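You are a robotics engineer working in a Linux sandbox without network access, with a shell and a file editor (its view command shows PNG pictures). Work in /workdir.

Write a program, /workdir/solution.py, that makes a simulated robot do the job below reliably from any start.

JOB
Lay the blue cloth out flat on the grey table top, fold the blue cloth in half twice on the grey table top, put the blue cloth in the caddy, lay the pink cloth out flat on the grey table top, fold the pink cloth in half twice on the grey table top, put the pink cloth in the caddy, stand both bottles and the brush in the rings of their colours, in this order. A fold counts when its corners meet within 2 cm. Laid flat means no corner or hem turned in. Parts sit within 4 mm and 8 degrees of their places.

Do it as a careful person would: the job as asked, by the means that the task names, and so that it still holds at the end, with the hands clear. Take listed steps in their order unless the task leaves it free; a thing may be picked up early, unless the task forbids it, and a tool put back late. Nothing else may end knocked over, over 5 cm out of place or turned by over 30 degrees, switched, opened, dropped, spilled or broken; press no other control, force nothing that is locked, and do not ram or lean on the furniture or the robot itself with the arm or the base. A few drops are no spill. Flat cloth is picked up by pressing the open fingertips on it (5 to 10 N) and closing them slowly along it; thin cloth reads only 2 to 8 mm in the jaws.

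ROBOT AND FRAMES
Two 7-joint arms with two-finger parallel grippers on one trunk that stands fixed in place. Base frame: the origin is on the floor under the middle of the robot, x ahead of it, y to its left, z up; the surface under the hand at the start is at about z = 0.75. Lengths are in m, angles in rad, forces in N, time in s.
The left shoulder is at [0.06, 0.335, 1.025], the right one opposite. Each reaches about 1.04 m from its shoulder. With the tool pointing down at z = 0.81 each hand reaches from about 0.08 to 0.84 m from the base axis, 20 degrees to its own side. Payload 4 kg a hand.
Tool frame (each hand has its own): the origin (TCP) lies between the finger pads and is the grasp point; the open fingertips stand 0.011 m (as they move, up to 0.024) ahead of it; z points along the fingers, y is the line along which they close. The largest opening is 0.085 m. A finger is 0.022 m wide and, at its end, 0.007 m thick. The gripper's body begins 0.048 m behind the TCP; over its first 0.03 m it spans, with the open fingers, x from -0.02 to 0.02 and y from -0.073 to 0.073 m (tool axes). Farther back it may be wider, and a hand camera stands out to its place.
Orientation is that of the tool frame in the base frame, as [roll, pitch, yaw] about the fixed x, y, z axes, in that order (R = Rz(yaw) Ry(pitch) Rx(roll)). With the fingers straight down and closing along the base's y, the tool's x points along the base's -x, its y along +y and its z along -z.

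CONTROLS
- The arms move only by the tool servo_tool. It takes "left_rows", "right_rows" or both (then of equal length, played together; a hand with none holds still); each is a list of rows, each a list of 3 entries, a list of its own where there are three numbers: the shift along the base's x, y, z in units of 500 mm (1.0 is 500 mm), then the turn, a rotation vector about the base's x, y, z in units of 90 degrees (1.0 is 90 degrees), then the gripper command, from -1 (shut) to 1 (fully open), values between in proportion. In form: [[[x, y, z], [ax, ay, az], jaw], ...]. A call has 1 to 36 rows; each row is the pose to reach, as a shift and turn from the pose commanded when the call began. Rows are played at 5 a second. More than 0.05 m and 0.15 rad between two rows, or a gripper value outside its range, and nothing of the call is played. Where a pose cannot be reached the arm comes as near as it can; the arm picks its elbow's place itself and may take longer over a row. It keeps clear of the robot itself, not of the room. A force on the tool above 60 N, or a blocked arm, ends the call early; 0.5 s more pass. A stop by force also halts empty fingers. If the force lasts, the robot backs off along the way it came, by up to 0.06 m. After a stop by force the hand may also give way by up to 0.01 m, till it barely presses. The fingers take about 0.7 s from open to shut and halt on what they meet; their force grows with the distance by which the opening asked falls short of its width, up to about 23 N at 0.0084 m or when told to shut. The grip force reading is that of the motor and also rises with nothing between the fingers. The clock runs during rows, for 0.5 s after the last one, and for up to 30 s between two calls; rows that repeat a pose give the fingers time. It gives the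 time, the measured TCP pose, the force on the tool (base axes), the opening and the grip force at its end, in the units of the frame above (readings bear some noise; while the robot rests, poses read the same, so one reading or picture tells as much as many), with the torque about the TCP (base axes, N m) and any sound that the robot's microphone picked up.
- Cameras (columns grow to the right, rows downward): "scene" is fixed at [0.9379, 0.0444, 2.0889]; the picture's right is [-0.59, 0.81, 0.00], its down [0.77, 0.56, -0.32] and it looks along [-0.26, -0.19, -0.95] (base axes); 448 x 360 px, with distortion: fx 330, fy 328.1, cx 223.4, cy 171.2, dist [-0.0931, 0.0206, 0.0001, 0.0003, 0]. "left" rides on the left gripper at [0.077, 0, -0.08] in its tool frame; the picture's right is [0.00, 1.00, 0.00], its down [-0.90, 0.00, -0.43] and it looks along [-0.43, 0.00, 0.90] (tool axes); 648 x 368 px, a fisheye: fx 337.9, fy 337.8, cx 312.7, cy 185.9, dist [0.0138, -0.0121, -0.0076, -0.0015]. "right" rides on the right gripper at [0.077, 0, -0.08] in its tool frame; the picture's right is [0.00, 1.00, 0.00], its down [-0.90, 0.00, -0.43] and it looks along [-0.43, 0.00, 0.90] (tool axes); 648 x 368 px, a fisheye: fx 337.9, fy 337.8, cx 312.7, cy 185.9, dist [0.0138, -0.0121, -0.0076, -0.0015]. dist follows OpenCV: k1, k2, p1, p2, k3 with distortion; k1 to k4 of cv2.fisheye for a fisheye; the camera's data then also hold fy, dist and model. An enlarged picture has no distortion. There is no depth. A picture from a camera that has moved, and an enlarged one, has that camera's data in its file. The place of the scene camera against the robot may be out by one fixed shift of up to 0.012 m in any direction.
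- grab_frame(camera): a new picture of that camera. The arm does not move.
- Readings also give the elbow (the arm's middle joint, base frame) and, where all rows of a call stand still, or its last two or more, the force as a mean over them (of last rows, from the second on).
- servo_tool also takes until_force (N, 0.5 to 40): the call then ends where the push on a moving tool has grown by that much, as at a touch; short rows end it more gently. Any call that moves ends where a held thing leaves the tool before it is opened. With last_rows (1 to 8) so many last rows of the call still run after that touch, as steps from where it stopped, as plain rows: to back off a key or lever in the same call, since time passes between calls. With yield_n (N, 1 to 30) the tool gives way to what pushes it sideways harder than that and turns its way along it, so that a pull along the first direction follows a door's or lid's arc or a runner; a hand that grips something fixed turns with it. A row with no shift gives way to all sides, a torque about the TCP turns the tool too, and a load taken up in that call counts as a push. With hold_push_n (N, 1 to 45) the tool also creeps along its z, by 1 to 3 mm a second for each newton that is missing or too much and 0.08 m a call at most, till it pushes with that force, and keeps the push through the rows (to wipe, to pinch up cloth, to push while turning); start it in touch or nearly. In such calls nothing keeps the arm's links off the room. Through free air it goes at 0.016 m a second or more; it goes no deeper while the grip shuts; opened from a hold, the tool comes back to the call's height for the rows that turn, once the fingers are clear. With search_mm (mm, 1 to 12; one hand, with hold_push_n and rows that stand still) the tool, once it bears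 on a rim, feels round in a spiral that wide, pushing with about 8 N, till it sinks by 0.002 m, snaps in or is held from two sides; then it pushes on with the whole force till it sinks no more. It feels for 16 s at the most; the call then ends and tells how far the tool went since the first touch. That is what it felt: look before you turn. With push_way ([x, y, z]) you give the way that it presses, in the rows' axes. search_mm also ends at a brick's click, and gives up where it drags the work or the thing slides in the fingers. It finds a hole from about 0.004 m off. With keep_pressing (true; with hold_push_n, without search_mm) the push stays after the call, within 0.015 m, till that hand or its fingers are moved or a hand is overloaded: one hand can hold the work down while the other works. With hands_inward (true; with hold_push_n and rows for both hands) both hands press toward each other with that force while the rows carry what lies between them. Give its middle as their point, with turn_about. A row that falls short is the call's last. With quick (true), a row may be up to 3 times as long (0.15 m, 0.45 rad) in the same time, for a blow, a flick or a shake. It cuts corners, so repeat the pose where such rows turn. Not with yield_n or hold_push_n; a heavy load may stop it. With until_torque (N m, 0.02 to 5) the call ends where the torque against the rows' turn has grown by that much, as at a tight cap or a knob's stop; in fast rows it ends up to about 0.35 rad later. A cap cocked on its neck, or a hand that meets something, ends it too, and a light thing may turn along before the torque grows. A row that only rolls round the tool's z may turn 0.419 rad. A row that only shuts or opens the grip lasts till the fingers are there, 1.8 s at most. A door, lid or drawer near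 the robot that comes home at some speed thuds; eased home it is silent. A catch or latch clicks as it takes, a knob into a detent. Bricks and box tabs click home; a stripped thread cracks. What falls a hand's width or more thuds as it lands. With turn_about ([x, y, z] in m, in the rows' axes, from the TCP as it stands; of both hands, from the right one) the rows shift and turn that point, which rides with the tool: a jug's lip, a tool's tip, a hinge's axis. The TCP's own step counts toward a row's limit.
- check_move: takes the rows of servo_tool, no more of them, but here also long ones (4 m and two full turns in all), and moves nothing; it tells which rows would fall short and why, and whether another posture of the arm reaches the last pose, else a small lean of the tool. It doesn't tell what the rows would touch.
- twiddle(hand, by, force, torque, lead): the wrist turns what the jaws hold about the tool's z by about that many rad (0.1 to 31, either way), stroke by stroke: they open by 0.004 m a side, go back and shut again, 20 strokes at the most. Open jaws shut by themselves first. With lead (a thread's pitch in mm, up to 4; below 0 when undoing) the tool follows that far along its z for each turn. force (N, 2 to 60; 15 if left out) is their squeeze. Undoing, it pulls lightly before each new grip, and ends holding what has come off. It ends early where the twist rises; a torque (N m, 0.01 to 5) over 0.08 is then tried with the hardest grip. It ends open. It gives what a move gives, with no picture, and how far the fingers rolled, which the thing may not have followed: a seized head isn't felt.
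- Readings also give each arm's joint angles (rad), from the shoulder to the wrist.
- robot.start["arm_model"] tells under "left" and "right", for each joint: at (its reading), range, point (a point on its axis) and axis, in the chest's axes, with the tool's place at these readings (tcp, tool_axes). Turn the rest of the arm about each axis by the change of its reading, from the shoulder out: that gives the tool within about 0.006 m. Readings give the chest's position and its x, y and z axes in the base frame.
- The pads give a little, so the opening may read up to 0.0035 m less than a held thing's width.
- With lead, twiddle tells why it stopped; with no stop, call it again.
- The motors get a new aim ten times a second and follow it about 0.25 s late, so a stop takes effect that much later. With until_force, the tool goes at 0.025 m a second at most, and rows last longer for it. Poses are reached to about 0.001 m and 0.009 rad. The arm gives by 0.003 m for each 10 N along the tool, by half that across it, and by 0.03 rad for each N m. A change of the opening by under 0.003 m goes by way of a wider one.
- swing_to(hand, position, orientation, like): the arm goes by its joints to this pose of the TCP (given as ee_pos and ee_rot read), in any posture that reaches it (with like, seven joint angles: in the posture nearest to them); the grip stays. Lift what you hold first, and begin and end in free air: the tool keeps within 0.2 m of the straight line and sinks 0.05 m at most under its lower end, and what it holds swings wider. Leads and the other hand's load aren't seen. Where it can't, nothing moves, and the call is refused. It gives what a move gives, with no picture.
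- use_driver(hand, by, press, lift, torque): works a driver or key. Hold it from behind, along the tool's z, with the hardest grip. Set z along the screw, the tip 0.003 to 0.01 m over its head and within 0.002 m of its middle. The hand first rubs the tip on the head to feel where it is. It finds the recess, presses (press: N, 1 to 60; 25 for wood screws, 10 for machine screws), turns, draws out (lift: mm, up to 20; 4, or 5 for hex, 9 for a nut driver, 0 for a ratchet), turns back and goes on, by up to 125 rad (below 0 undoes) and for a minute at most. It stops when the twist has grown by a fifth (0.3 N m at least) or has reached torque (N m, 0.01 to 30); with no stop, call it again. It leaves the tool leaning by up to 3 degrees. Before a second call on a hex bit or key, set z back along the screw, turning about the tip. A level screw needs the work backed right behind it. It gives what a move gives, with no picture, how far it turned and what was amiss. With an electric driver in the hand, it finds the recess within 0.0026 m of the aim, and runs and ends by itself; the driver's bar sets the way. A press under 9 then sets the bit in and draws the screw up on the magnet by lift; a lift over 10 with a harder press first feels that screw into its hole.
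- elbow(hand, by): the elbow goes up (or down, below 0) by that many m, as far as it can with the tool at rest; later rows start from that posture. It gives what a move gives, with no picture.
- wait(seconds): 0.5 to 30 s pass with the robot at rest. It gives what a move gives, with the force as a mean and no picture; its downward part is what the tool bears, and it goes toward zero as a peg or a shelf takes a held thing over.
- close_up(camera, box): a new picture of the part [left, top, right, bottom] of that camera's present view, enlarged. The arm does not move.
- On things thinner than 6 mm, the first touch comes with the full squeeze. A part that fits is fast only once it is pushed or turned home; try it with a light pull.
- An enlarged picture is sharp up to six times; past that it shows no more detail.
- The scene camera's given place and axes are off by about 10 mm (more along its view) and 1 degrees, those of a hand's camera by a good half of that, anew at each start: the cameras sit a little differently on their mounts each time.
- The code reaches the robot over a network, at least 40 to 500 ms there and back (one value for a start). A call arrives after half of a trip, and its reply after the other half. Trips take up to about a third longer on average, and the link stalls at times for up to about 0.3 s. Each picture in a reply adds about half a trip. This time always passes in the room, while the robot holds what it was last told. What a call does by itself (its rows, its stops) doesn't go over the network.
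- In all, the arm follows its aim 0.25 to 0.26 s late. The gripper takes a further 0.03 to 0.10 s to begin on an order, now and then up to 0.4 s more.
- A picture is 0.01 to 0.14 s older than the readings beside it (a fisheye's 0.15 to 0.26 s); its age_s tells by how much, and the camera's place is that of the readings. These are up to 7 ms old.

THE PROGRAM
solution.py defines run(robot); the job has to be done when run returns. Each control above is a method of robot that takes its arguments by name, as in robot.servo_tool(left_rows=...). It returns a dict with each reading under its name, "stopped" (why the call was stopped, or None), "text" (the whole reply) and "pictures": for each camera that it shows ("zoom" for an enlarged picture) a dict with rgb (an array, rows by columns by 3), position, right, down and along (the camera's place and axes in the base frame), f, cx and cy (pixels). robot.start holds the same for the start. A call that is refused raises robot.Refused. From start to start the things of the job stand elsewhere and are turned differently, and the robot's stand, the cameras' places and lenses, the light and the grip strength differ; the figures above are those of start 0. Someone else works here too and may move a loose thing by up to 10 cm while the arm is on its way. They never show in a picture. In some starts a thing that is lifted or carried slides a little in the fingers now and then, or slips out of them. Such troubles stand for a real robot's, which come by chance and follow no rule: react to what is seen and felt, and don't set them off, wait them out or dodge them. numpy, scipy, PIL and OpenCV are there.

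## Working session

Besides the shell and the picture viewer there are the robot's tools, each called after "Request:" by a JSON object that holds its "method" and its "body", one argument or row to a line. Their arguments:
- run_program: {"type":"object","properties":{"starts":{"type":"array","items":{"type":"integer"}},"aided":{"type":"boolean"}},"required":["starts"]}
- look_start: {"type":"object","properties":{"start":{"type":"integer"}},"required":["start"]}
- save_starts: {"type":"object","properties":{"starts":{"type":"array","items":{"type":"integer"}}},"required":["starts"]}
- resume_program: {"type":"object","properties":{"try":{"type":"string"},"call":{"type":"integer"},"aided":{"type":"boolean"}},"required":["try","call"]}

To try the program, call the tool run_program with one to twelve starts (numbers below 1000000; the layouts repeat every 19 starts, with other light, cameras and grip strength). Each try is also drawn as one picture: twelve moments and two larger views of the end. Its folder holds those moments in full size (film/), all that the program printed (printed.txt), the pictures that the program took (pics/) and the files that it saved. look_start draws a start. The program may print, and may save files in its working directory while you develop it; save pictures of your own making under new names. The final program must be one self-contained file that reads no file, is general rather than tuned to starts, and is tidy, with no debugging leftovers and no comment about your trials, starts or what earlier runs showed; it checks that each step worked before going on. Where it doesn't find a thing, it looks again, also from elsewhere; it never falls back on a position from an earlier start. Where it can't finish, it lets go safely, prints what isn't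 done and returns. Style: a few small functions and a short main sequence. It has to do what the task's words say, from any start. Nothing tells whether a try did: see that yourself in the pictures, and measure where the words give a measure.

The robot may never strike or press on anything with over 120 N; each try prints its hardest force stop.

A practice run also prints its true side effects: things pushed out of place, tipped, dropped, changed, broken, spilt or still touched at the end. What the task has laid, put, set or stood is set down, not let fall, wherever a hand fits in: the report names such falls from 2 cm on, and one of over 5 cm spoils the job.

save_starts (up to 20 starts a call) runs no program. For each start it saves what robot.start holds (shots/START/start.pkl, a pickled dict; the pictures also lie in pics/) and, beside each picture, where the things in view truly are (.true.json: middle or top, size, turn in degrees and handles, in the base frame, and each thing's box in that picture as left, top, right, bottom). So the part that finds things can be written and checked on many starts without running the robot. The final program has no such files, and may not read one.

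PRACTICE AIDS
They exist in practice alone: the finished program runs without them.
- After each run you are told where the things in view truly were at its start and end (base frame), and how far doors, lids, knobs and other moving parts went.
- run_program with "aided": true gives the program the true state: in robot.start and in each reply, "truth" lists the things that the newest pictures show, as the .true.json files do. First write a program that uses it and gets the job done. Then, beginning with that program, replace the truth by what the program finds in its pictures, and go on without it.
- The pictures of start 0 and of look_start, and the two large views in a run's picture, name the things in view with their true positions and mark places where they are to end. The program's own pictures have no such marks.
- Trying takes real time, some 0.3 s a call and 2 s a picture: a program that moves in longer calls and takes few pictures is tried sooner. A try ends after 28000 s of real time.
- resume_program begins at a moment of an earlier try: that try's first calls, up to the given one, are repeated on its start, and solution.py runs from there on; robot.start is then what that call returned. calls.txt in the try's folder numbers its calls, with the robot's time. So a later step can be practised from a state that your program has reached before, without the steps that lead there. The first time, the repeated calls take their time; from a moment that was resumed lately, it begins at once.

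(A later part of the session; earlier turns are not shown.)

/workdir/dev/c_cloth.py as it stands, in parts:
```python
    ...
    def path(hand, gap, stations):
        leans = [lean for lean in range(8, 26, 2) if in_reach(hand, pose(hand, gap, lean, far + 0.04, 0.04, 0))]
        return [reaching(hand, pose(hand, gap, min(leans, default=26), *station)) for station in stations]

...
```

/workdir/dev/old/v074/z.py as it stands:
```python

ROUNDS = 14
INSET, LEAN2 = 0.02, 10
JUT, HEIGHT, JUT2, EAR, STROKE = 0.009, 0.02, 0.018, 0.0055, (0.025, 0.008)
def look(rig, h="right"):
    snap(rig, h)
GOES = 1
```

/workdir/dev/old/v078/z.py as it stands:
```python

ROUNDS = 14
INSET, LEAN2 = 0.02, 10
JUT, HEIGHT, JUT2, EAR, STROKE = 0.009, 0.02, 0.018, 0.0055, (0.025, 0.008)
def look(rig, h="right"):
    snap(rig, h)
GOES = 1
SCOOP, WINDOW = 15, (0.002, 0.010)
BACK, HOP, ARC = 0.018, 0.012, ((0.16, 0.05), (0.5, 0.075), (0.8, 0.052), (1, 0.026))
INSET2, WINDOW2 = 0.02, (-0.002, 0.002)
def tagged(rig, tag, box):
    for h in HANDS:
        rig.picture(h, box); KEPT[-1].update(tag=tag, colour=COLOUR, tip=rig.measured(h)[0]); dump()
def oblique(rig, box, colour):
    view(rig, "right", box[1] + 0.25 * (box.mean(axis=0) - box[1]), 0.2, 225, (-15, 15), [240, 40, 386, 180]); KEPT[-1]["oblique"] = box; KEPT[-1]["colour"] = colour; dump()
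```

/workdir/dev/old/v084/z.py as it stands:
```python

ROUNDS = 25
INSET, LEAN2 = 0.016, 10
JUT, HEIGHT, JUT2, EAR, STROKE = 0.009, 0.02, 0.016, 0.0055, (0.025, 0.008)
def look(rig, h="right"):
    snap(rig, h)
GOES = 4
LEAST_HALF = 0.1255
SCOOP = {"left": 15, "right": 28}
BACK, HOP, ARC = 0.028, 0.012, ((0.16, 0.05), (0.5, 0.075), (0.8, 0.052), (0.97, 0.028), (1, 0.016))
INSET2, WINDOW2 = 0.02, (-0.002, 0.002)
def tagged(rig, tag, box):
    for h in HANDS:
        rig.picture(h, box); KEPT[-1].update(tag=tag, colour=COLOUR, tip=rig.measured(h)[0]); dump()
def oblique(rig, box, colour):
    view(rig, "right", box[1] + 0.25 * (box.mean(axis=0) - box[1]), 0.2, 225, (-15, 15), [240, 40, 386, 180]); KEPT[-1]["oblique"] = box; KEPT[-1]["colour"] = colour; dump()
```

```bash
cd /workdir && sed -n 900,1305p solution.py
```

```text
def fold(rig, colour, box, front, first):
    """Lays the near side, which juts over the table's edge, on the far one; tells whether the hands kept it.

    Where the lower half turns out short, the fingers hold more of the upper one, and stop earlier."""
    if not take_edge(rig, edge_grips(box[NEAR]), ahead(box[NEAR]), front):
        return False
    fall, aside, least = (0.015, 0.002, 0.1245) if first else (0.023, 0.0, 0.118)
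    far, way, ends = box[FAR], ahead(box[FAR]), lay_poses(spanning(box[FAR], box[NEAR]), fall + 0.028)
    paths = {h: [changed(start + share * (ends[h] - start), rise=rise) for share, rise in ARC]
             for h, start in rig.pose.items()}
    for _ in range(4):
        if not carry_edge(rig, paths):
            return False
        rig.wait(0.5)
        before = far
        far, bend = np.stack([side_below(rig, h, colour, corner, way) for h, corner in zip(HANDS, before)], axis=1)
        ends = lay_poses(spanning(far, box[NEAR]) + aside * across(way), fall)
        for h, lower_half, dragged in zip(HANDS, (far - bend) @ way, (far - before) @ way):
            spare = (ends[h] - rig.pose[h])[:2] @ way - max(0, 2 * (lower_half - least) - max(0, dragged) / 2)
            ends[h] = changed(ends[h], -max(0, spare) * way)
        if max(norm((ends[h] - rig.pose[h])[:3]) for h in HANDS) < 0.005:
            return lay(rig, {h: [ends[h]] for h in HANDS}, way)
        paths = {h: [changed(ends[h], -0.005 * way, 0.012), ends[h]] for h in HANDS}
    return lay(rig, paths, way)


def take_pack(rig, colour, box, front):
    """Slides the folded cloth over the table's edge and takes it by its first fold; tells whether it is held."""
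    side, x = LEFT, front - JUT - 0.001
    for _ in range(3):
        goal = np.array([x + norm(box[side].mean(axis=0) - box.mean(axis=0)), rig.between - 0.06])
        box = fit_box(twirl(rig, colour, box.mean(axis=0), goal, nearest(-bearing(ahead(box[side])), 0)))
        side, way = NEAR, ahead(box[NEAR])
        if np.abs(box[NEAR, 0] - x).max() < 0.0055:
            grip = make_pose(box[NEAR].mean(axis=0), 0, bearing(way) - 90)
            return take_edge(rig, {"right": grip}, way, front, FLAP + 0.001)
    return False


def stow(rig, caddy, along):
    """Turns the held cloth and draws it over the caddy's rim, to lie that far along the caddy."""
    start = rig.pose["right"][:2] + [0.012, 0]
    stations = ((0.16, 0.06, 10), (0.06, 0.055, 15), (-0.03, 0.035, 20), (-0.047, 0.014, 20))
    path = [*(make_pose(start + [0.085, 0] - 0.085 * heading(turn), 0.055, turn - 90) for turn in range(0, 91, 10)),
            *(make_pose(on_caddy(caddy, (along, side)), height, caddy[2], (0, tip)) for side, height, tip in stations)]
    if rig.move({"right": [reaching("right", pose) for pose in path]}, speed=0.1):
        pose = changed(rig.pose["right"], (0, -0.006), opening=0.026)
        rig.move({"right": [pose, pose, pose, changed(pose, (0, -0.009), 0.02), changed(pose, rise=0.06)]}, speed=0.05)


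def inspect_fold(rig, colour, xy, corners):
    """The box of the folded cloth near xy, and its worst fault, 1 being as much as a good fold may have."""
    size, tolerance = ((0.129, 0.265), 0.0105) if corners == FAR else ((0.134, 0.1345), 0.007)
    outline = see_cloth(rig, colour, xy)
    box = fit_box(outline)
    sides, _, stray = box_faults(outline, box)
    partings = [parting(rig.last_picture, outline, i) for i in corners]
    return box, max(np.abs(sides - np.tile(size, 2)).max() / tolerance, stray / 0.015, *partings)


def finish_fold(rig, colour, xy, first, leeway):
    """Strokes the corners of a fresh fold flat; gives the cloth's box if they then meet, else None."""
    corners = FAR if first else [1]
    box, fault = inspect_fold(rig, colour, xy, corners)
    for _ in range(2 if fault < 3 else 0):
        for i in corners:
            stroke_corner(rig, box, i, 0.04, 0.007 if first else 0.009)
        box, fault = inspect_fold(rig, colour, box.mean(axis=0), corners)
        if fault < leeway:
            return box
    return None


def fold_and_stow(rig, colour, place, front, caddy, along, leeway):
    """One go at laying the cloth flat, folding it twice and putting it in the caddy; tells whether all went well."""
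    box = fit_box(flatten(rig, colour, place, front))
    for first, side, y in ((True, NEAR, max(0, place[1] - 0.03)), (False, RIGHT, max(0.025, place[1] - 0.1))):
        box = bring_to_edge(rig, colour, box, side, np.array([front - JUT, y]))
        if box is None or not fold(rig, colour, box, front, first):
            return False
        box = finish_fold(rig, colour, box[FAR].mean(axis=0) - [CLOTH / 4, 0], first, leeway)
        if box is None:
            return False
    caddy = find_caddy(rig, caddy[:2])
    if not take_pack(rig, colour, box, front):
        return False
    stow(rig, caddy, along)
    return not holders(rig) and inspect_fold(rig, colour, on_caddy(caddy, (along, 0)), [3])[1] < leeway + 0.1


# ---------------------------------------------------------------- seeing bottles, brush and rings

# A profile runs from the foot up: height and radius in mm, and whether the piece below is coloured.
# `grip` is the height at which the fingertips take the part, `ring` the place of its ring on the caddy.
Part = namedtuple("Part", "name colour radius grip ring profile")
PARTS = (Part("polish bottle", "red", 0.015, 0.046, (0.0755, -0.114),
              ((2, 15, 1), (31, 15, 1), (54, 15, 0), (61, 15, 1), (71, 9, 1), (90, 8.5, 1))),
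         Part("spray bottle", "teal", 0.019, 0.056, (0.1385, -0.118),
              ((2, 19, 1), (43, 19, 1), (74, 19, 0), (80, 19, 1), (92, 10, 1), (106, 9, 1), (121, 6.5, 0))),
         Part("brush", "yellow", 0.013, 0.046, (0.0185, -0.112), ((2, 13, 1), (58, 13, 1), (68, 13, 0), (96, 16, 0))))
RIM, RING_RIM, FLOOR = 0.04, 0.032, 0.004  # heights on the caddy and its rings
FIRST_STEPS = np.array([[-0.003, -0.003, -8], [0.006, 0, 0], [0, 0.006, 0], [0, 0, 16]])  # of the search for a spot


def on_caddy(caddy, offset):
    return caddy[:2] + offset[0] * heading(caddy[2]) + offset[1] * heading(caddy[2] + 90)


def ring_profile(part):
    return [(height, 1000 * part.radius + 4, 1) for height in (2, 1000 * RING_RIM)]


def silhouette(pic, profile, spot):
    """Where a thing shows its colour if it stands at (x, y), or lies from there toward an angle."""
    axis, rest = (Z, 0) if len(spot) == 2 else (np.r_[heading(spot[2]), 0], profile[0][1] / 1000)
    side = unit(np.cross(axis, Z if rest else X))
    circle = heading(np.arange(0, 360, 15)).T @ [side, np.cross(axis, side)]
    rims = np.array([at(spot, rest) + (height * axis + radius * circle) / 1000 for height, radius, _ in profile])
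    image, pixels = np.zeros(pic["rgb"].shape[:2], np.uint8), (16 * pixels_of(pic, rims)).astype(np.int32)
    for i in np.argsort(-norm((rims[1:] + rims[:-1]).mean(axis=1) / 2 - pic["position"])):
        cv2.fillConvexPoly(image, cv2.convexHull(np.vstack(pixels[i:i + 2])), profile[i + 1][2], shift=4)
    return image


def sightings(pic, colour, profile, lying=False, skip=np.inf):
    """Spots where a thing of that colour and profile may be, each with its fit (1 at best), the best first."""
    mask, found = colour_mask(pic, colour), []
    _, labels, stats, centres = cv2.connectedComponentsWithStats(mask)
    gain, areas = cv2.GaussianBlur(mask.astype(np.float32), (0, 0), 2), stats[:, cv2.CC_STAT_AREA]
    likely = (areas > 80) & (norm(on_plane(pic, np.nan_to_num(centres), RIM / 2) - skip) > 0.025)
    for blob in [i for i in np.argsort(-areas) if i and likely[i]][:4]:
        for along, angle in itertools.product((0.02, 0.075), range(0, 360, 60) if lying else [0]):
            xy = on_plane(pic, centres[blob], 0.02 if lying else along)[0]
            spot = np.r_[xy - along * heading(angle), angle] if lying else xy
            simplex = spot + FIRST_STEPS[:len(spot) + 1, :len(spot)]
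            spot = minimize(lambda s: -cv2.mean(gain, silhouette(pic, profile, s))[0], spot, method="Nelder-Mead",
                            options=dict(initial_simplex=simplex, maxfev=30 * len(spot))).x
            covered = labels[silhouette(pic, profile, spot) > 0]
            union = np.sum(covered == 0) + areas[np.unique(covered[covered > 0])].sum()
            found.append((np.sum(covered > 0) / (union + 60), spot))
    return sorted(found, key=lambda sighting: -sighting[0])


def caddy_in(pic):
    """The caddy's middle and turn, by its three empty rings, or None."""
    offsets, fits = np.array([part.ring for part in PARTS]), [(0.008, None)]
    rings = [[xy for fit, xy in sightings(pic, part.colour, ring_profile(part)) if fit > 0.3] for part in PARTS]
    for spots in map(np.array, itertools.product(*rings)):
        turn = bearing(spots[1] - spots[2]) - bearing(offsets[1] - offsets[2])
        centres = np.array([on_caddy(np.r_[xy, turn], -offset) for xy, offset in zip(spots, offsets)])
        fits.append((norm(centres - centres.mean(axis=0)).max(), np.r_[centres.mean(axis=0), turn]))
    return min(fits, key=lambda fit: fit[0])[1]


def ring_in(pic, part):
    return next((xy for fit, xy in sightings(pic, part.colour, ring_profile(part)) if fit > 0.7), None)


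def part_in(pic, part, ring):
    """The spot where the part stands or lies, away from its ring, or None."""
    found = [(0.55, None)]
    for lying in (False, True):
        if max(fit for fit, _ in found) < 0.75:
            found += sightings(pic, part.colour, part.profile, lying, ring)
    spot = max(found, key=lambda sighting: sighting[0])[1]
    return toward_bristles(pic, spot) if part.name == "brush" and np.size(spot) == 3 else spot


def toward_bristles(pic, spot):
    """The spot of the lying brush, with its dark end as the top."""
    ends = np.array([at(spot[:2] + along * heading(spot[2]), 0.015) for along in (0.082, -0.022)])
    top, foot = (cv2.getRectSubPix(pic["rgb"], (9, 9), tuple(pixel)).mean() for pixel in pixels_of(pic, ends))
    return spot if top < foot else np.r_[spot[:2] + 0.06 * heading(spot[2]), spot[2] + 180]


def seated_in(pic, part, ring):
    profile = ring_profile(part) + [(height + 1000 * FLOOR, *rest) for height, *rest in part.profile[1:]]
    return any(fit > 0.55 and norm(xy - ring) < 0.012 for fit, xy in sightings(pic, part.colour, profile))


# ---------------------------------------------------------------- standing the parts in their rings

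LEAN = 18  # of the hand that holds a part, for a longer reach
CLEAR = 0.135  # a height above every part


def find_caddy(rig, xy):
    """The caddy's middle and turn: found round xy, then measured from above its rings."""
    for pic in outlooks(rig, xy):
        rough = caddy_in(pic)
        caddy = None if rough is None else caddy_in(view(rig, "right", on_caddy(rough, PARTS[0].ring)))
        if caddy is not None:
            return caddy
    raise Unfinished("the caddy is not to be seen")


def survey(rig, part, caddy):
    """Looks about till the part and its ring are found; gives the caddy and the spots of all parts."""
    spots, ring = {other: on_caddy(caddy, other.ring) for other in PARTS[:PARTS.index(part)]}, None
    for pic in outlooks(rig, on_caddy(caddy, (0, -0.13))):
        ring = ring_in(pic, part) if ring is None else ring
        if ring is not None:
            caddy = caddy + [*(ring - on_caddy(caddy, part.ring)), 0]
            seen = {other: part_in(pic, other, on_caddy(caddy, other.ring)) for other in PARTS if other not in spots}
            spots.update({other: spot for other, spot in seen.items() if spot is not None})
        if len(spots) == len(PARTS):
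            break
    if part not in spots:
        raise Unfinished(f"the {part.name} or its ring is not to be seen")
    return caddy, spots


def holding(xy, height, yaw, opening=0.0, lean=LEAN):
    """The leaning hand, its pads round an upright axis at xy and its fingertips at that height."""
    return make_pose(xy - 0.013 * np.sin(np.radians(lean)) * heading(yaw), height, yaw, -lean * heading(yaw), opening)


def free_yaw(xy, others):
    """The yaw within reach at which the open hand keeps farthest from the other parts."""
    def merit(yaw):
        room = [max(abs((spot[:2] - xy) @ heading(yaw + 90)) - 0.07, abs((spot[:2] - xy) @ heading(yaw) - 0.02) - 0.025)
                for spot in others.values()]
        reached = all(in_reach("right", holding(xy, height, yaw)) for height in (RIM, CLEAR))
        return reached, min([0.045, *room]), -abs(yaw + 180)
    return max(range(-290, -69, 10), key=merit)


def hurdle(rig, xy, others):
    """The height of the tallest thing on the right hand's way to xy."""
    line = np.linspace(rig.pose["right"][:2], xy, 50)
    passed = [part for part, spot in others.items() if norm(line - spot[:2]).min() < 0.048]
    return max([RIM] + [part.profile[-1][0] / 1000 for part in passed])


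def carry(rig, part, xy, yaw, others):
    """Takes the held part to above xy, just high enough to pass over what is in the way."""
    goal = holding(xy, part.grip + hurdle(rig, xy, others) + 0.012, yaw)
    stations = (changed(rig.pose["right"], rise=max(0, goal[2] - rig.pose["right"][2])), goal)
    if holds_part(rig, part):
        rig.move({"right": [reaching("right", pose) for pose in stations]}, speed=0.1)
    return holds_part(rig, part)


def set_down(rig, part, xy, yaw, floor):
    """Lowers the held part at xy; tells how far above that floor it ends."""
    rig.move({"right": [holding(xy, part.grip + RIM + 0.008, yaw)]}, speed=0.06)
    return lower(rig, holding(xy, part.grip + floor - 0.002, yaw))


def glance(rig):
    rig.wait(0.5)
    return rig.picture("right", WIDE)


def holds_part(rig, part):
    return abs(rig.width("right") - 2 * part.radius) < 0.009


def lower(rig, pose):
    """Brings the right hand slowly down to a pose or a touch; tells how far above the pose it ends."""
    rig.move({"right": [pose]}, speed=0.025, until_force=3)
    return rig.measured("right")[0][2] - pose[2]


def grasp(rig, part, pose):
    """Comes down on the part from above and shuts the fingers on it; tells whether they hold it."""
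    pose = changed(pose, opening=2 * part.radius + 0.024)
    if travel(rig, {"right": changed(pose, rise=TABLE + CLEAR - pose[2])}, CLEAR) and lower(rig, pose) < 0.008:
        openings = pose[6] * np.array([0.85, 0.7, 0.55, 0.4, 0, 0])
        rig.move({"right": [changed(rig.pose["right"], opening=opening) for opening in openings]})
    return holds_part(rig, part)


def release(rig, part):
    """Opens the fingers gently and draws them back, along their length if they lean far."""
    pose = changed(rig.pose["right"], opening=2 * part.radius + 0.02)
    back = np.r_[behind(pose, 0.05 * (norm(pose[4:6]) > 40)), pose[3:]]
    stations = [pose, pose, back, reaching("right", changed(back, rise=max(0.01, TABLE + CLEAR - back[2])))]
    rig.move({"right": [changed(pose, opening=2 * part.radius)] * int(holds_part(rig, part)) + stations}, speed=0.1)


def pick_part(rig, part, xy, yaw, ring):
    """Checks from close by that the part still stands at xy, and takes it."""
    aside = heading(yaw + 90) * np.sign(-outward("right", xy) @ heading(yaw + 90))
    travel(rig, {"right": reaching("right", holding(xy + 0.07 * aside + 0.02 * heading(yaw), CLEAR, yaw))}, CLEAR)
    spot = part_in(glance(rig), part, ring)
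    there = spot is not None and len(spot) == 2 and norm(spot - xy) < 0.015
    return there and grasp(rig, part, holding(spot, part.grip, yaw))


def seat_part(rig, part, caddy, others):
    """Looks at the ring and lowers the held part into it; gives the ring's place if it went in."""
    yaw, ring = nearest(caddy[2], -180, 180), None
    lookouts = [on_caddy(caddy, xy) for xy in np.add(part.ring, ((-0.025, -0.06), (-0.1, -0.06), (0.02, -0.07)))]
    for xy in sorted(lookouts, key=lambda xy: hurdle(rig, xy, others)):
        if ring is None and carry(rig, part, xy, yaw, others):
            ring = ring_in(glance(rig), part)
    if ring is None or not carry(rig, part, ring, yaw, others):
        return None
    short = set_down(rig, part, ring, yaw, FLOOR)
    for _ in range(2):
        if short > 0.012 and holds_part(rig, part):
            rig.move({"right": [rig.pose["right"]] * 3}, hold_push_n=6, search_mm=5, push_way=[0, 0, -1])
            pose = rig.pose["right"]
            short = lower(rig, changed(pose, rise=TABLE + part.grip + FLOOR - 0.002 - pose[2]))
    return ring if short < 0.012 and holds_part(rig, part) else None


def raise_part(rig, part, spot, xy):
    """Lays a fallen part down at xy, takes it again at a slant and swings it upright."""
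    yaw, waist = bearing(outward("right", xy)) - 90, spot[:2] + (part.grip + 0.005) * heading(spot[2])
    take = reaching("right", make_pose(waist, 0.007, nearest(spot[2], -180, 180)))
    turn = nearest(take[3] + yaw - spot[2], yaw - 90) - take[3]
    lay = make_pose(xy, 0.007, take[3] + turn, norm(take[4:6]) * heading(bearing(take[4:6]) + turn))
    over = [reaching("right", changed(pose, rise=CLEAR)) for pose in (take, lay)]
    if grasp(rig, part, take) and rig.move({"right": over}, speed=0.1):
        rig.move({"right": [changed(lay, rise=0.02)]}, speed=0.1)
        lower(rig, lay)
        slanted, upright = holding(xy, 0.01, yaw, lean=45), holding(xy, part.grip - 0.012, yaw, lean=-45)
        loose = [changed(pose, opening=2 * part.radius + 0.012) for pose in (lay, lay, lay, slanted)]
        rig.move({"right": [*loose, slanted, slanted, slanted]})
        if rig.move({"right": [changed(slanted, rise=0.04), changed(upright, rise=0.03)]}, speed=0.1):
            lower(rig, upright)
    release(rig, part)


def stand_part(rig, part, caddy):
    """Stands a part in its ring; gives the caddy as last seen."""
    for _ in range(10):
        caddy, others = survey(rig, part, caddy)
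        spot = others.pop(part)
        if len(spot) == 3:
            raise_part(rig, part, spot, on_caddy(caddy, (-0.09, 0.24)))
            continue
        yaw = free_yaw(spot, others)
        held = pick_part(rig, part, spot, yaw, on_caddy(caddy, part.ring))
        ring = seat_part(rig, part, caddy, others) if held else None
        if ring is None and carry(rig, part, spot, yaw, others):
            set_down(rig, part, spot, yaw, 0)
        release(rig, part)
        if ring is not None and seated_in(view(rig, "right", ring, 0.34, 90, (0, 20)), part, ring):
            return caddy
    raise Unfinished(f"the {part.name} is not in its ring")


# ---------------------------------------------------------------- the job

def make_room(rig, colour, place, caddy):
    """Draws a cloth aside, toward the wall, if it lies where the other one is to be folded; tells whether it did."""
    if locate_cloth(rig, colour)[1] > place[1] + 0.3:
        return False
    if pick_cloth(rig, colour) == "left":
        trail(rig, "left", caddy[:2] + [0.25, 0.68], caddy[:2] + [0.09, 0.68])
    lay_down(rig, place)
    return True


def fetch(rig, colour, place, caddy):
    """Brings a cloth to the place for folding, and sees that it lies there alone."""
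    for attempt in range(5):
        crowded = colour == "blue" and make_room(rig, "pink", place, caddy)
        if attempt and not crowded:
            return
        pick_cloth(rig, colour)
        lay_down(rig, place)
    raise Unfinished("the cloths could not be parted")


def put_away(rig, colour, place, front, caddy, along):
    """Fetches a cloth, folds it and puts it in the caddy, beginning again where that goes wrong."""
    for go in range(8):
        fetch(rig, colour, place, caddy)
        for hand in 2 * HANDS:
            if hand not in rig.mount:
                calibrate(rig, hand, middle(see_cloth(rig, colour, place)))
        if fold_and_stow(rig, colour, place, front, caddy, along, 1 + 0.05 * go):
            return
        lay_down(rig, place)
    raise Unfinished(f"the {colour} cloth is not folded in the caddy")


def let_go_safely(rig):
    """Lowers what a hand still holds till it rests, and lets it go."""
    for hand in holders(rig):
        rig.move({hand: [changed(rig.pose[hand], rise=TABLE + 0.01 - rig.pose[hand][2])]}, until_force=3)
        rig.move({hand: [changed(rig.pose[hand], opening=0.06)] * 3})


def run(robot):
    rig, to_do = Rig(robot), ["blue cloth", "pink cloth", *(part.name for part in PARTS)]
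    try:
        caddy = find_caddy(rig, SHOULDER["right"][:2] + [0.55, 0])
        rig.between = max(-0.03, caddy[1] + 0.29)
        front = feel_front(rig)
        place = np.array([max(0.5, front + 0.16), rig.between])
        for colour, along in (("blue", 0.079), ("pink", -0.079)):
            put_away(rig, colour, place, front, caddy, along)
            to_do.pop(0)
        for part in PARTS:
            caddy = stand_part(rig, part, caddy)
            to_do.pop(0)
    except (Unfinished, robot.Refused) as trouble:
        print(f"Stopped: {trouble}. Not done: {', '.join(to_do)}.")
        let_go_safely(rig)
    travel(rig, {})
```

View /workdir/runs/097_start116/film.png

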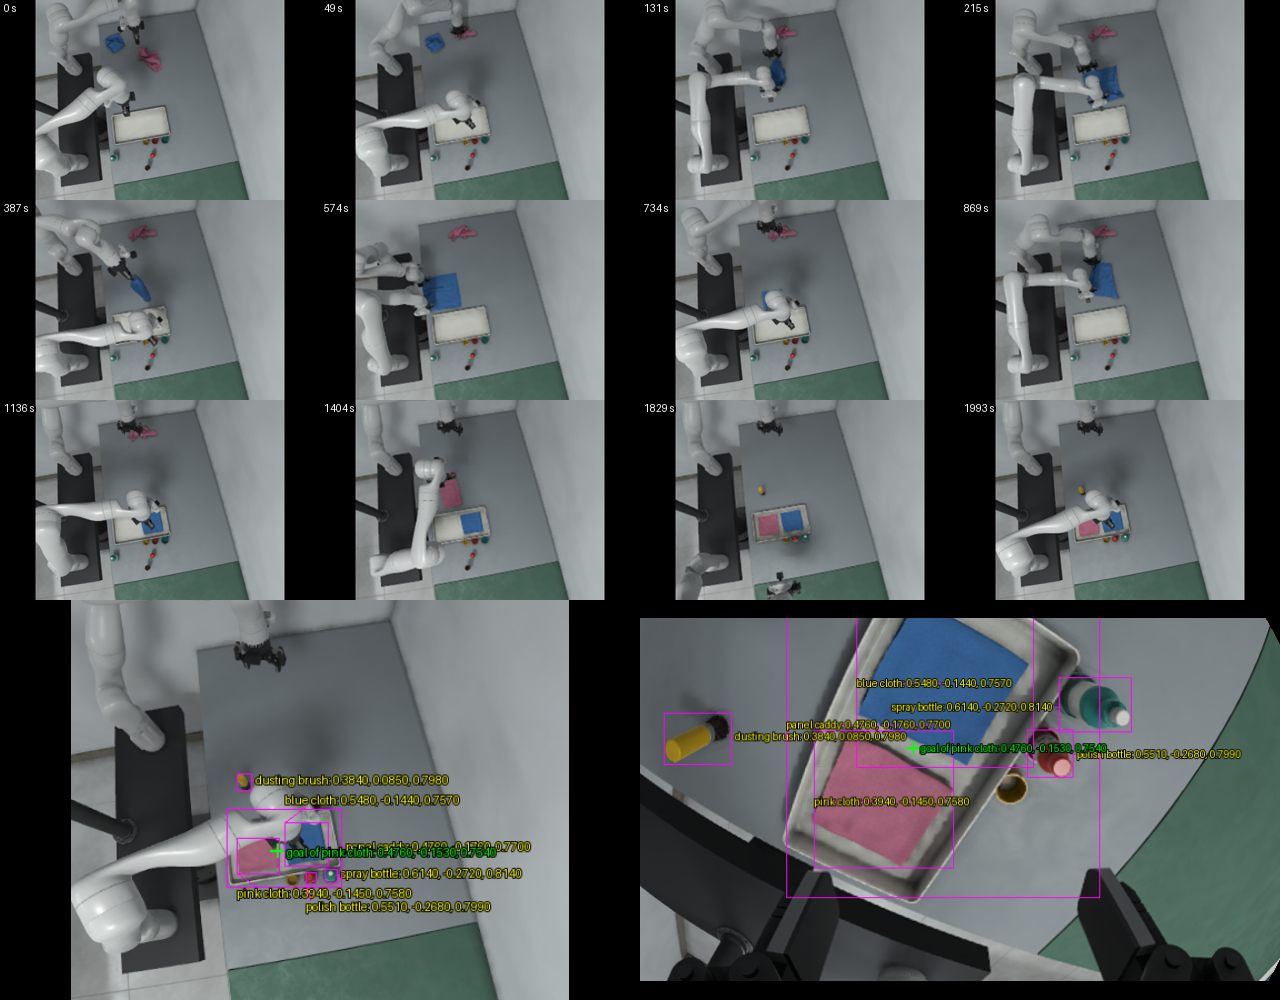

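```bash
cd /workdir && ls runs/097_start116/ runs/097_start116/pics | tail -150 | grep png | tr '\n' ' '; cat dev/k.py; tail -190 runs/097_start116/calls.txt | cut -c1-60 | tr '\n' ';'
```

```text
632_zoom.png 635_zoom.png 642_zoom.png 653_zoom.png 665_zoom.png 672_zoom.png 685_zoom.png 692_zoom.png 699_zoom.png 709_left.png 710_right.png 713_left.png 714_right.png 720_zoom.png 730_zoom.png 738_zoom.png 746_left.png 747_right.png 750_left.png 751_right.png 757_zoom.png 763_zoom.png 766_zoom.png 769_zoom.png 776_zoom.png 786_zoom.png 789_zoom.png 792_zoom.png 799_zoom.png 806_zoom.png 809_zoom.png 812_zoom.png 818_zoom.png 825_zoom.png 828_zoom.png 831_zoom.png 837_zoom.png 849_zoom.png 852_zoom.png 855_zoom.png 869_zoom.png 872_zoom.png 875_zoom.png 878_zoom.png 882_zoom.png 889_zoom.png 892_zoom.png 895_zoom.png 898_zoom.png 901_zoom.png 908_zoom.png 911_zoom.png 914_zoom.png 917_zoom.png 920_zoom.png 927_zoom.png 931_zoom.png 934_zoom.png 937_zoom.png 940_zoom.png 947_zoom.png 950_zoom.png 953_zoom.png 956_zoom.png 959_zoom.png 966_zoom.png 969_zoom.png 972_zoom.png 975_zoom.png 978_zoom.png 986_zoom.png 989_zoom.png 992_zoom.png 995_zoom.png 998_zoom.png import sys; sys.path.insert(0,'/workdir/dev')
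from ortho import *
# k.py run cols px crop s:k ...
r,cols,n=sys.argv[1],int(sys.argv[2]),int(sys.argv[3]); L,T,R,B=map(float,sys.argv[4].split(',')); ims=[]
for f in sys.argv[5:]:
    s,k=f.split(':'); p=load(f'/workdir/runs/{r}_start{s}/k{int(k):03d}.pkl')
    m=p['rgb'][...,::-1]; H,W=m.shape[:2]
    m=m[int(T*H):int(B*H),int(L*W):int(R*W)]; m=cv2.resize(m,(n,int(n*m.shape[0]/m.shape[1])) if not ims else ims[0].shape[1::-1],interpolation=cv2.INTER_AREA)
    m=cv2.convertScaleAbs(m,alpha=min(2,135/m.mean())); cv2.putText(m,f,(3,14),0,0.5,(0,255,0),1); ims.append(m)
ims+=[ims[0]*0]*(-len(ims)%cols)
cv2.imwrite('/workdir/pics/m.png',np.vstack([np.hstack(ims[i:i+cols]) for i in range(0,len(ims),cols)]))
770 1616.1 s servo_tool;771 1617.2 s wait;772 1617.3 s close_up;773 1618.7 s servo_tool;774 1622.9 s servo_tool;775 1624.9 s servo_tool;776 1627.1 s servo_tool;777 1628.2 s wait;778 1628.3 s close_up;779 1629.9 s servo_tool;780 1630.7 s servo_tool;781 1632.3 s servo_tool;782 1649.5 s servo_tool;783 1650.5 s servo_tool;784 1662.0 s servo_tool;785 1663.1 s servo_tool;786 1665.6 s servo_tool;787 1668.3 s servo_tool;788 1669.3 s wait;789 1669.4 s close_up;790 1671.6 s servo_tool;791 1672.7 s wait;792 1672.8 s close_up;793 1675.5 s servo_tool;794 1676.5 s wait;795 1676.6 s close_up;796 1679.7 s servo_tool;797 1685.5 s servo_tool;798 1687.8 s servo_tool;799 1695.8 s servo_tool;800 1697.6 s servo_tool;801 1699.3 s servo_tool;802 1701.3 s servo_tool;803 1709.1 s servo_tool;804 1713.6 s servo_tool;805 1715.7 s servo_tool;806 1718.5 s servo_tool;807 1721.7 s servo_tool;808 1722.8 s wait;809 1722.8 s close_up;810 1725.3 s servo_tool;811 1726.3 s wait;812 1726.4 s close_up;813 1729.0 s servo_tool;814 1730.1 s wait;815 1730.2 s close_up;816 1732.8 s servo_tool;817 1733.8 s wait;818 1733.9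 s close_up;819 1736.0 s servo_tool;820 1737.0 s wait;821 1737.1 s close_up;822 1740.5 s servo_tool;823 1746.3 s servo_tool;824 1749.0 s servo_tool;825 1752.2 s servo_tool;826 1756.8 s servo_tool;827 1757.9 s wait;828 1758.0 s close_up;829 1759.7 s servo_tool;830 1760.8 s wait;831 1760.8 s close_up;832 1763.4 s servo_tool;833 1764.5 s wait;834 1764.6 s close_up;835 1767.1 s servo_tool;836 1768.2 s wait;837 1768.3 s close_up;838 1770.5 s servo_tool;839 1771.5 s wait;840 1771.6 s close_up;841 1775.0 s servo_tool;842 1780.8 s servo_tool;843 1783.6 s servo_tool;844 1786.7 s servo_tool;845 1791.4 s servo_tool;846 1792.5 s wait;847 1792.5 s close_up;848 1794.2 s servo_tool;849 1795.3 s wait;850 1795.4 s close_up;851 1798.0 s servo_tool;852 1799.1 s wait;853 1799.1 s close_up;854 1801.5 s servo_tool;855 1802.6 s wait;856 1802.6 s close_up;857 1804.8 s servo_tool;858 1805.9 s wait;859 1806.0 s close_up;860 1809.4 s servo_tool;861 1815.2 s servo_tool;862 1818.0 s servo_tool;863 1821.3 s servo_tool;864 1826.0 s servo_tool;865 1827.0 s wait;866 1827.1 s close_up;867 1828.8 s servo_tool;868 1829.8 s wait;869 1829.9 s close_up;870 1832.5 s servo_tool;871 1833.6 s wait;872 1833.6 s close_up;873 1835.9 s servo_tool;874 1837.0 s wait;875 1837.1 s close_up;876 1839.3 s servo_tool;877 1840.4 s wait;878 1840.4 s close_up;879 1843.8 s servo_tool;880 1849.6 s servo_tool;881 1851.8 s servo_tool;882 1854.8 s servo_tool;883 1859.4 s servo_tool;884 1860.5 s wait;885 1860.6 s close_up;886 1862.2 s servo_tool;887 1863.3 s wait;888 1863.4 s close_up;889 1865.2 s servo_tool;890 1866.3 s wait;891 1866.4 s close_up;892 1869.4 s servo_tool;893 1870.5 s wait;894 1870.6 s close_up;895 1873.4 s servo_tool;896 1874.4 s wait;897 1874.5 s close_up;898 1877.8 s servo_tool;899 1884.4 s servo_tool;900 1887.5 s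 servo_tool;901 1890.7 s servo_tool;902 1894.7 s servo_tool;903 1895.7 s wait;904 1895.8 s close_up;905 1897.6 s servo_tool;906 1898.7 s wait;907 1898.8 s close_up;908 1900.6 s servo_tool;909 1901.7 s wait;910 1901.7 s close_up;911 1904.2 s servo_tool;912 1905.3 s wait;913 1905.3 s close_up;914 1908.2 s servo_tool;915 1909.2 s wait;916 1909.3 s close_up;917 1912.8 s servo_tool;918 1919.3 s servo_tool;919 1922.1 s servo_tool;920 1925.1 s servo_tool;921 1929.0 s servo_tool;922 1930.1 s wait;923 1930.2 s close_up;924 1932.1 s servo_tool;925 1933.1 s wait;926 1933.2 s close_up;927 1935.1 s servo_tool;928 1936.1 s wait;929 1936.2 s close_up;930 1938.7 s servo_tool;931 1939.7 s wait;932 1939.8 s close_up;933 1942.0 s servo_tool;934 1943.1 s wait;935 1943.1 s close_up;936 1946.6 s servo_tool;937 1952.4 s servo_tool;938 1955.1 s servo_tool;939 1958.4 s servo_tool;940 1962.3 s servo_tool;941 1963.3 s wait;942 1963.4 s close_up;943 1965.1 s servo_tool;944 1966.2 s wait;945 1966.2 s close_up;946 1968.1 s servo_tool;947 1969.2 s wait;948 1969.2 s close_up;949 1971.7 s servo_tool;950 1972.8 s wait;951 1972.8 s close_up;952 1975.0 s servo_tool;953 1976.1 s wait;954 1976.2 s close_up;955 1979.6 s servo_tool;956 1985.4 s servo_tool;957 1987.6 s servo_tool;958 1990.6 s servo_tool;959 1993.0 s servo_tool;
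```

```bash
cd /workdir && cat > dev/p.py <<'E'
import sys,cv2,glob,os,numpy as np
# p.py run start cols px from to [step]  : montage of the program's own pictures
r,s,cols,n,a,b=sys.argv[1],sys.argv[2],*map(int,sys.argv[3:7])
fs=sorted((int(os.path.basename(f).split('_')[0]),f) for f in glob.glob(f'/workdir/runs/{r}_start{s}/pics/*.png'))
fs=[(k,f) for k,f in fs if a<=k<=b and (len(sys.argv)<8 or sys.argv[7] in f)]
ims=[]
for k,f in fs:
    m=cv2.imread(f); m=cv2.resize(m,(n,int(n*200/366)),interpolation=cv2.INTER_AREA)
    m=cv2.convertScaleAbs(m,alpha=min(2,135/m.mean())); cv2.putText(m,str(k),(3,14),0,0.5,(0,255,0),1); ims.append(m)
ims+=[ims[0]*0]*(-len(ims)%cols)
cv2.imwrite('/workdir/pics/m.png',np.vstack([np.hstack(ims[i:i+cols]) for i in range(0,len(ims),cols)]))
print(len(fs))
E
python3 dev/p.py 097 116 4 420 786 895; ls runs/097_start116/pics | head -20
```

```text
23
000_left.json
000_left.png
000_right.json
000_right.png
000_scene.json
000_scene.png
005_zoom.json
005_zoom.png
008_zoom.json
008_zoom.png
016_scene.json
016_scene.png
017_scene.json
017_scene.png
021_zoom.json
021_zoom.png
034_scene.json
034_scene.png
038_zoom.json
038_zoom.png
```

View /workdir/pics/m.png

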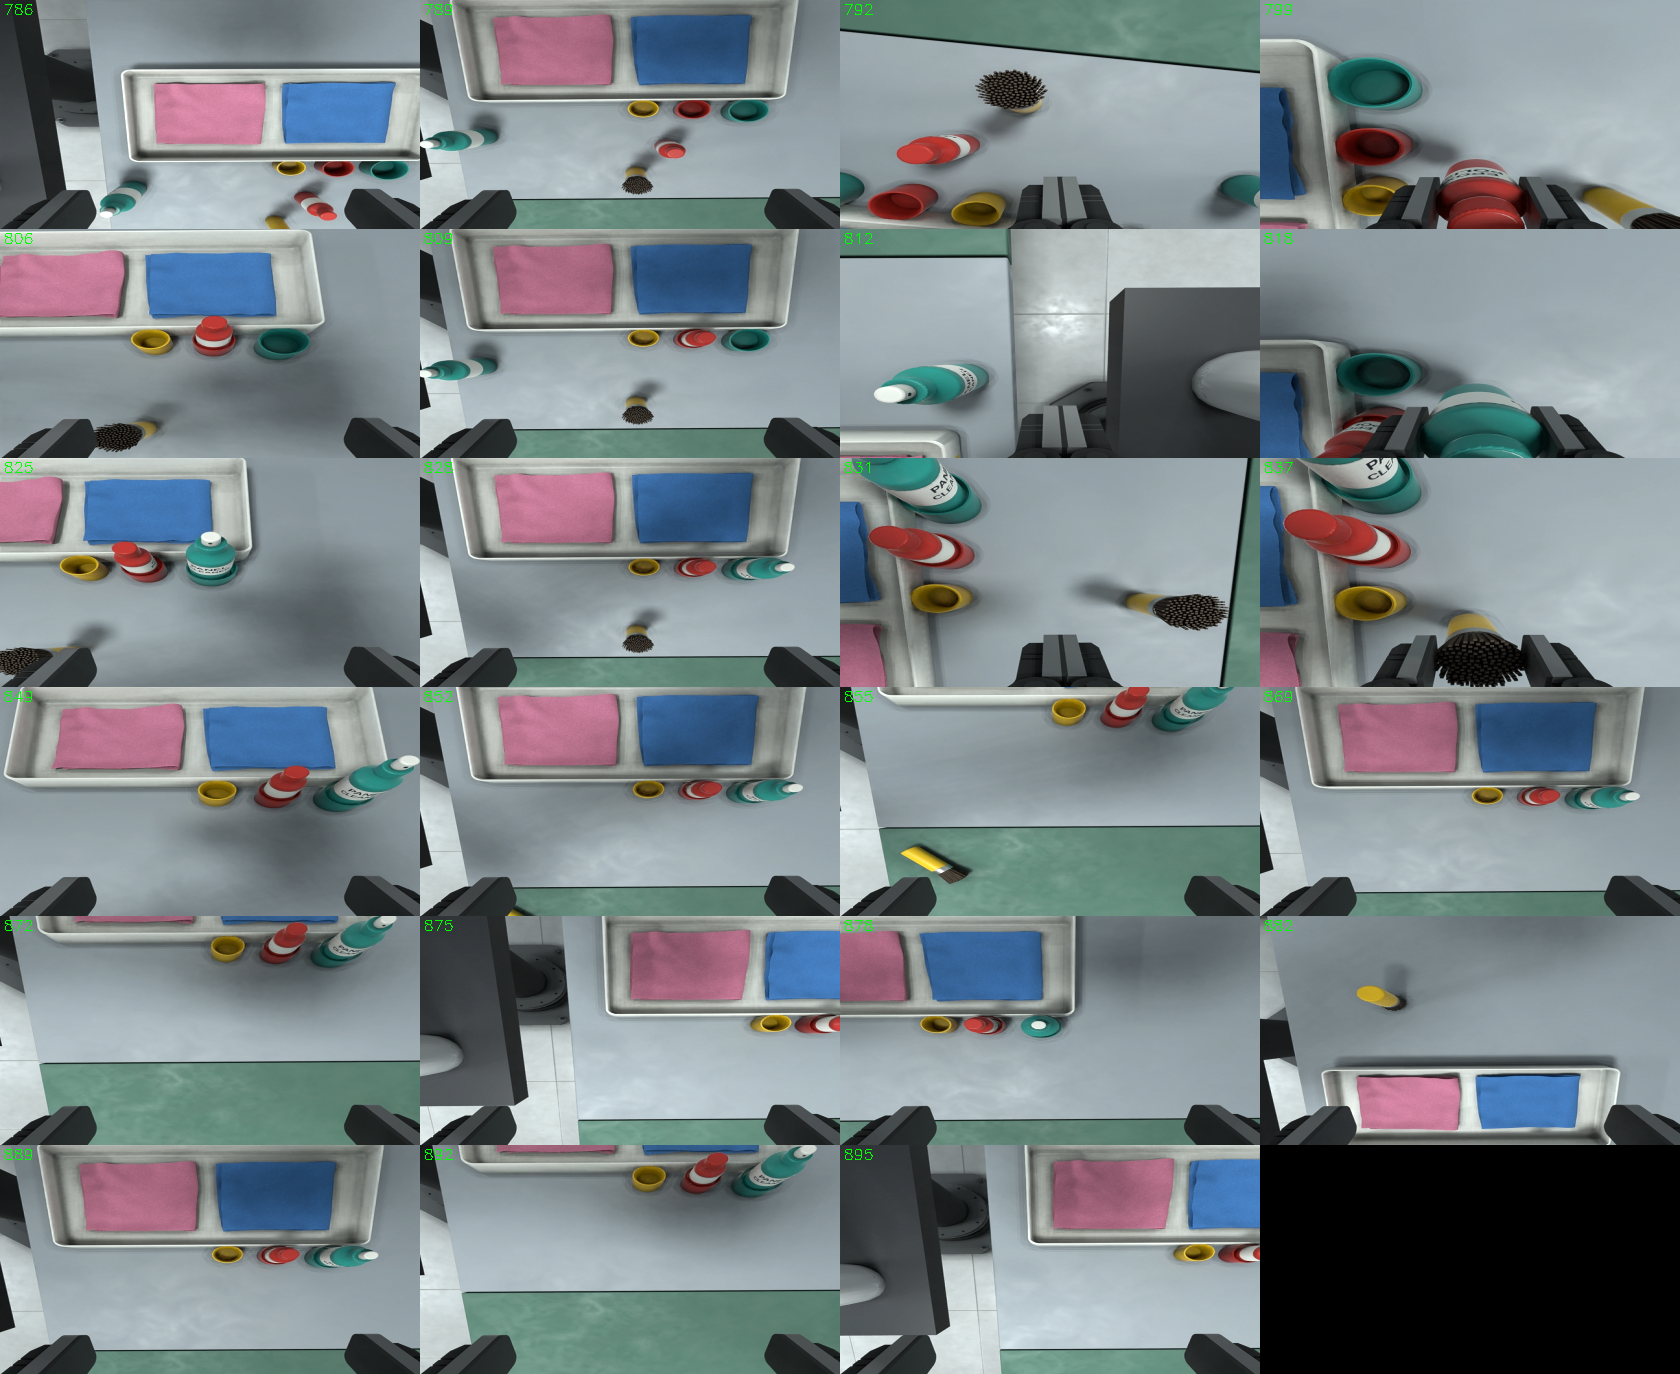

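```bash
cd /workdir && for s in 114 115 116 117 119 120 121 122 125 129 130; do echo -n "$s: "; python3 - <<E
L=[l.split() for l in open('runs/097_start$s/calls.txt') if l[0].isdigit()]
if $s==116: L=L[:790]
t=[float(l[1]) for l in L]
print(' '.join(('%.1f'%(t[i]-t[i-1]) if L[i][3]=='servo_tool' else {'wait':'','close_up':'|'}.get(L[i][3],L[i][3])) for i in range(len(L)-72,len(L))))
E
done; cat runs/097_start116/pics/837_zoom.json; ls runs/097_start116/film; cat dev/st3.py | head -40
```

```text
114: 1.0 2.0  | 2.8 1.7 1.8 4.6 1.5 7.6 2.8 2.3  | 1.7  | 2.5  | 2.3 4.1 2.6 2.0  | 1.7 0.8 2.5 2.8 2.5  | 2.3  | 3.6  | 1.5 3.8 2.0 5.1  | 1.9 0.7 3.0 2.3 2.7  | 2.5  | 2.6  | 1.4 4.2 2.0 3.0  | 1.9 0.8 2.5 2.8 2.9  | 2.8
115: 1.0 7.5 2.9 2.2  | 1.7  | 2.9  | 1.7 4.2 2.2 2.4  | 1.7 0.8 2.6 2.6 2.6  | 1.9  | 2.2  | 3.1  | 1.6 3.9 2.0 5.0  | 2.7 0.8 3.0 2.2 2.7  | 2.0  | 2.1  | 3.8  | 2.2 4.2 1.8 1.8  | 2.5 0.9 1.9 4.7 1.1 2.6 3.4  | 2.5
116: 1.9 1.4 1.3 4.5 1.2 7.5 2.8 2.2  | 1.8  | 4.2  | 1.5 4.2 2.6 3.5  | 1.8 0.8 2.8 2.6 2.8  | 2.4  | 5.6  | 2.3 3.7 2.4 4.6  | 1.8 0.8 2.9 2.4 3.1  | 1.7  | 2.8  | 1.4 4.2 2.0 2.2  | 1.6 0.8 1.6 17.2 1.0 11.5 1.1 2.5 2.7  | 2.2
117:  | 2.6 1.6 1.3 4.8 1.3 7.8 3.0 2.4  | 2.0  | 3.1  | 2.4 4.4 2.4 2.6  | 2.1 1.0 3.1 2.6 2.7  | 2.0  | 3.2  | 1.8 4.0 2.7 5.0  | 2.2 1.0 2.7 2.6 2.9  | 2.2  | 3.3  | 1.8 4.3 2.2 2.5  | 2.0 0.9 2.1 10.1 1.0 2.8 2.8  | 2.9
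119: | 2.2 1.4 1.2 4.7 1.0 7.6 2.8 2.4  | 1.9  | 2.9  | 2.4 4.2 2.6 1.7  | 1.9 0.8 3.0 2.6 2.7  | 2.5  | 2.8  | 1.5 3.9 2.4 5.6  | 2.0 0.8 1.9 19.8 1.1 2.4 2.9  | 2.2  | 3.1  | 1.6 4.2 3.2 2.3  | 1.8 0.8 2.9 2.7 2.9  | 3.3 swing_to
120: 1.5 2.4  | 2.9 2.5 1.6 5.4 1.4 7.9 3.2 2.6  | 2.9  | 3.1  | 2.6 4.6 2.8 2.3  | 2.3 1.1 3.3 2.9 2.8  | 2.8  | 3.8  | 2.8 4.2 2.3 5.3  | 3.2 1.2 2.9 2.9 3.0  | 2.4  | 3.2  | 2.8 4.5 2.9 3.5  | 2.3 1.9 2.7 3.0 3.0  | 3.1
121: | 2.6  | 1.6 4.2 2.2 2.5  | 1.7 0.9 1.8 19.2 1.2 2.5 2.6  | 2.6  | 3.1  | 1.7 3.8 2.5 2.6 2.0 2.6  | 3.1  | 1.6 3.9 2.6 1.6  | 3.3 1.8 1.7 7.3 1.1 2.2 2.8  | 1.7  | 1.8  | 1.6 4.2 2.4 3.6  | 1.8 0.9 2.9 2.8 3.1  | 2.5 swing_to
122: | 2.5 1.4 1.3 4.7 1.2 7.7 2.8 2.4  | 1.8  | 2.4  | 2.4 5.0 2.6 4.5  | 2.3 1.0 1.9 7.0 1.2 2.6 2.7  | 1.8  | 2.8  | 1.6 3.9 2.6 2.9  | 1.8 0.9 3.0 2.2 2.8  | 2.0  | 2.6  | 1.6 4.3 2.1 3.1  | 1.8 0.9 2.9 2.8 3.0  | 2.5 swing_to
125:  | 2.6 1.6 1.3 4.8 1.1 7.7 2.9 2.3  | 1.8  | 4.4  | 1.6 4.3 2.7 4.2  | 1.9 0.8 2.7 2.7 2.7  | 1.9  | 2.9  | 1.6 3.9 2.7 4.6  | 2.1 0.8 2.1 18.8 1.3 2.3 2.5  | 2.1  | 2.8  | 1.9 4.3 2.9 2.0  | 1.9 0.9 2.9 2.9 2.7  | 2.8
129: 3.0  | 2.6  | 2.7  | 3.1  | 2.2 4.6 2.6 6.2  | 3.2 1.2 3.4 3.0 3.5  | 2.4  | 2.8  | 4.1  | 3.5 5.0 2.7 3.0  | 2.4 1.2 2.2 17.4 1.6 2.7 3.7  | 2.4  | 2.6  | 3.3  | 2.1 5.4 2.4 2.2  | 2.2 1.2 3.3 3.0 2.9  | 3.1
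130: 0.9 2.6  | 2.1 1.3 1.2 5.4 1.0 7.6 2.7 2.2  | 1.8  | 3.0  | 1.7 4.9 2.2 2.3  | 1.7 0.7 2.8 3.3 2.5  | 1.8  | 2.9  | 1.4 3.8 2.6 4.5  | 1.9 0.8 2.8 2.2 3.2  | 1.8  | 2.7  | 1.8 4.9 2.4 1.8  | 1.7 0.9 3.3 2.6 3.2  | 3.3
{"position": [0.5102, -0.342, 0.9693], "right": [0.0124, -0.9999, 0.004], "down": [-0.9908, -0.0118, 0.1348], "along": [-0.1347, -0.0056, -0.9909], "f": 495.7, "cx": 323.2, "cy": 425.8, "age_s": 0.183}00_0s.png
01_49s.png
02_131s.png
03_215s.png
04_387s.png
05_574s.png
06_734s.png
07_869s.png
08_1136s.png
09_1404s.png
10_1829s.png
11_1993s.png
import sys,re,glob,numpy as np
P=r'\[\[[^\[\]]*\], \[[^\[\]]*\], \[[^\[\]]*\], \[[^\[\]]*\]\]'
R=[]
for n in sys.argv[1:]:
  for d in sorted(glob.glob(f'/workdir/runs/{n}*')):
    v='0'
    for l in open(d+'/log.txt'):
        w=l.split()
        if 'NOTE variant' in l: v=w[2]
        if l.startswith('WIDTHS'): wd=l[7:].strip()
        if l.startswith('NOTE jut'): jut=w[2:4]
        if len(w)>8 and w[3]=='gather' and float(w[11])>0: tilt=w[9]
        if l.startswith('SEEN'):
            m=re.findall(P,l); c=np.array(eval(m[-1]))*1000 if m else None; before=globals().get('f'); f=re.search(r'\[\[.*?\], \d+\]',l)[0].replace(' ',''); name=n+':'+d.split('start')[-1]+':'+w[1][1:]
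        if l.startswith('NOTE p3') and c is not None:
            R.append((round(np.linalg.norm(c[:,None]-c[None],axis=2).max()),name,'v'+v,before,'j'+','.join(jut),'t'+tilt,wd,f,*w[2:]))
for r in sorted(R): print(*r)
```

View /workdir/runs/097_start116/pics/837_zoom.png

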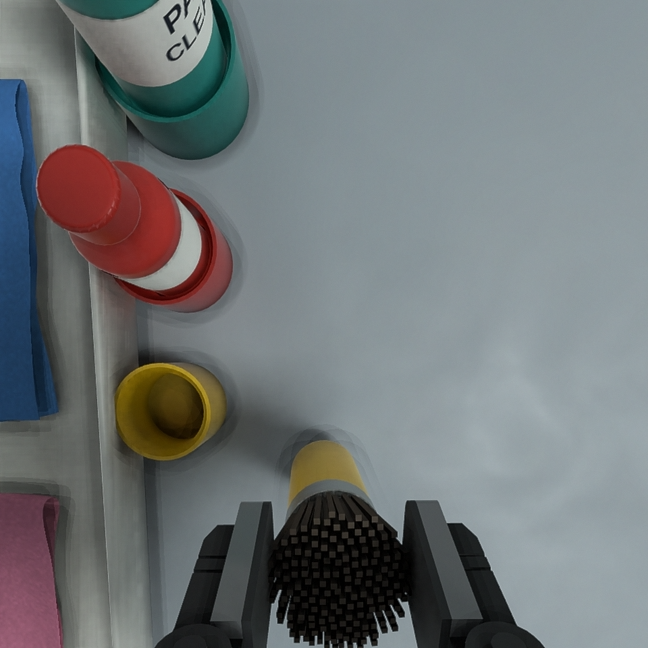

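```bash
cd /workdir && sed -i 's/(n,int(n\*200\/366))/(n,n)/' dev/p.py && ls runs/097_start123/pics/*.png | wc -l && python3 dev/p.py 097 123 12 150 280 2000 zoom; ls dev; cat dev/z.py; cat dev/v.sh; cat dev/mk.sh
```

```text
152
87
a_core.py
all.py
b.sh
b_see.py
bb.sh
brief.py
c_cloth.py
cal.py
cb.py
cb2.py
chk.py
crn.py
d_fold.py
debug.py
e_parts.py
ears.py
f_stand.py
ferr.py
final.py
flats.py
h2.py
held.py
hem.py
k.py
land.py
last.sh
lay.py
m_main.py
mk.sh
mont.py
obl.py
old
opt.py
ortho.py
p.py
parts.sh
pick.py
pred.py
ps.py
raw.py
res.py
sheet.py
show.sh
st3.py
stw.py
sub.py
tg.py
undef.py
v.sh
ver.py
ver2.py
ver3.py
ver4.py
wid.py
x.py
x_blue.py
x_parts.py
x_rep.py
y.py
z.py
def stand_part(rig, part, caddy): return caddy


cd /workdir; echo "
$1" > dev/p.py; sh dev/mk.sh dev/z.py dev/p.py dev/y.py dev/x.py
cd /workdir; cat dev/[a-h]_*.py "$@" dev/debug.py > solution.py; python3 -c "import solution"; rm -f log.txt; python3 -m pyflakes solution.py 2>/dev/null | grep -v redefinition
```

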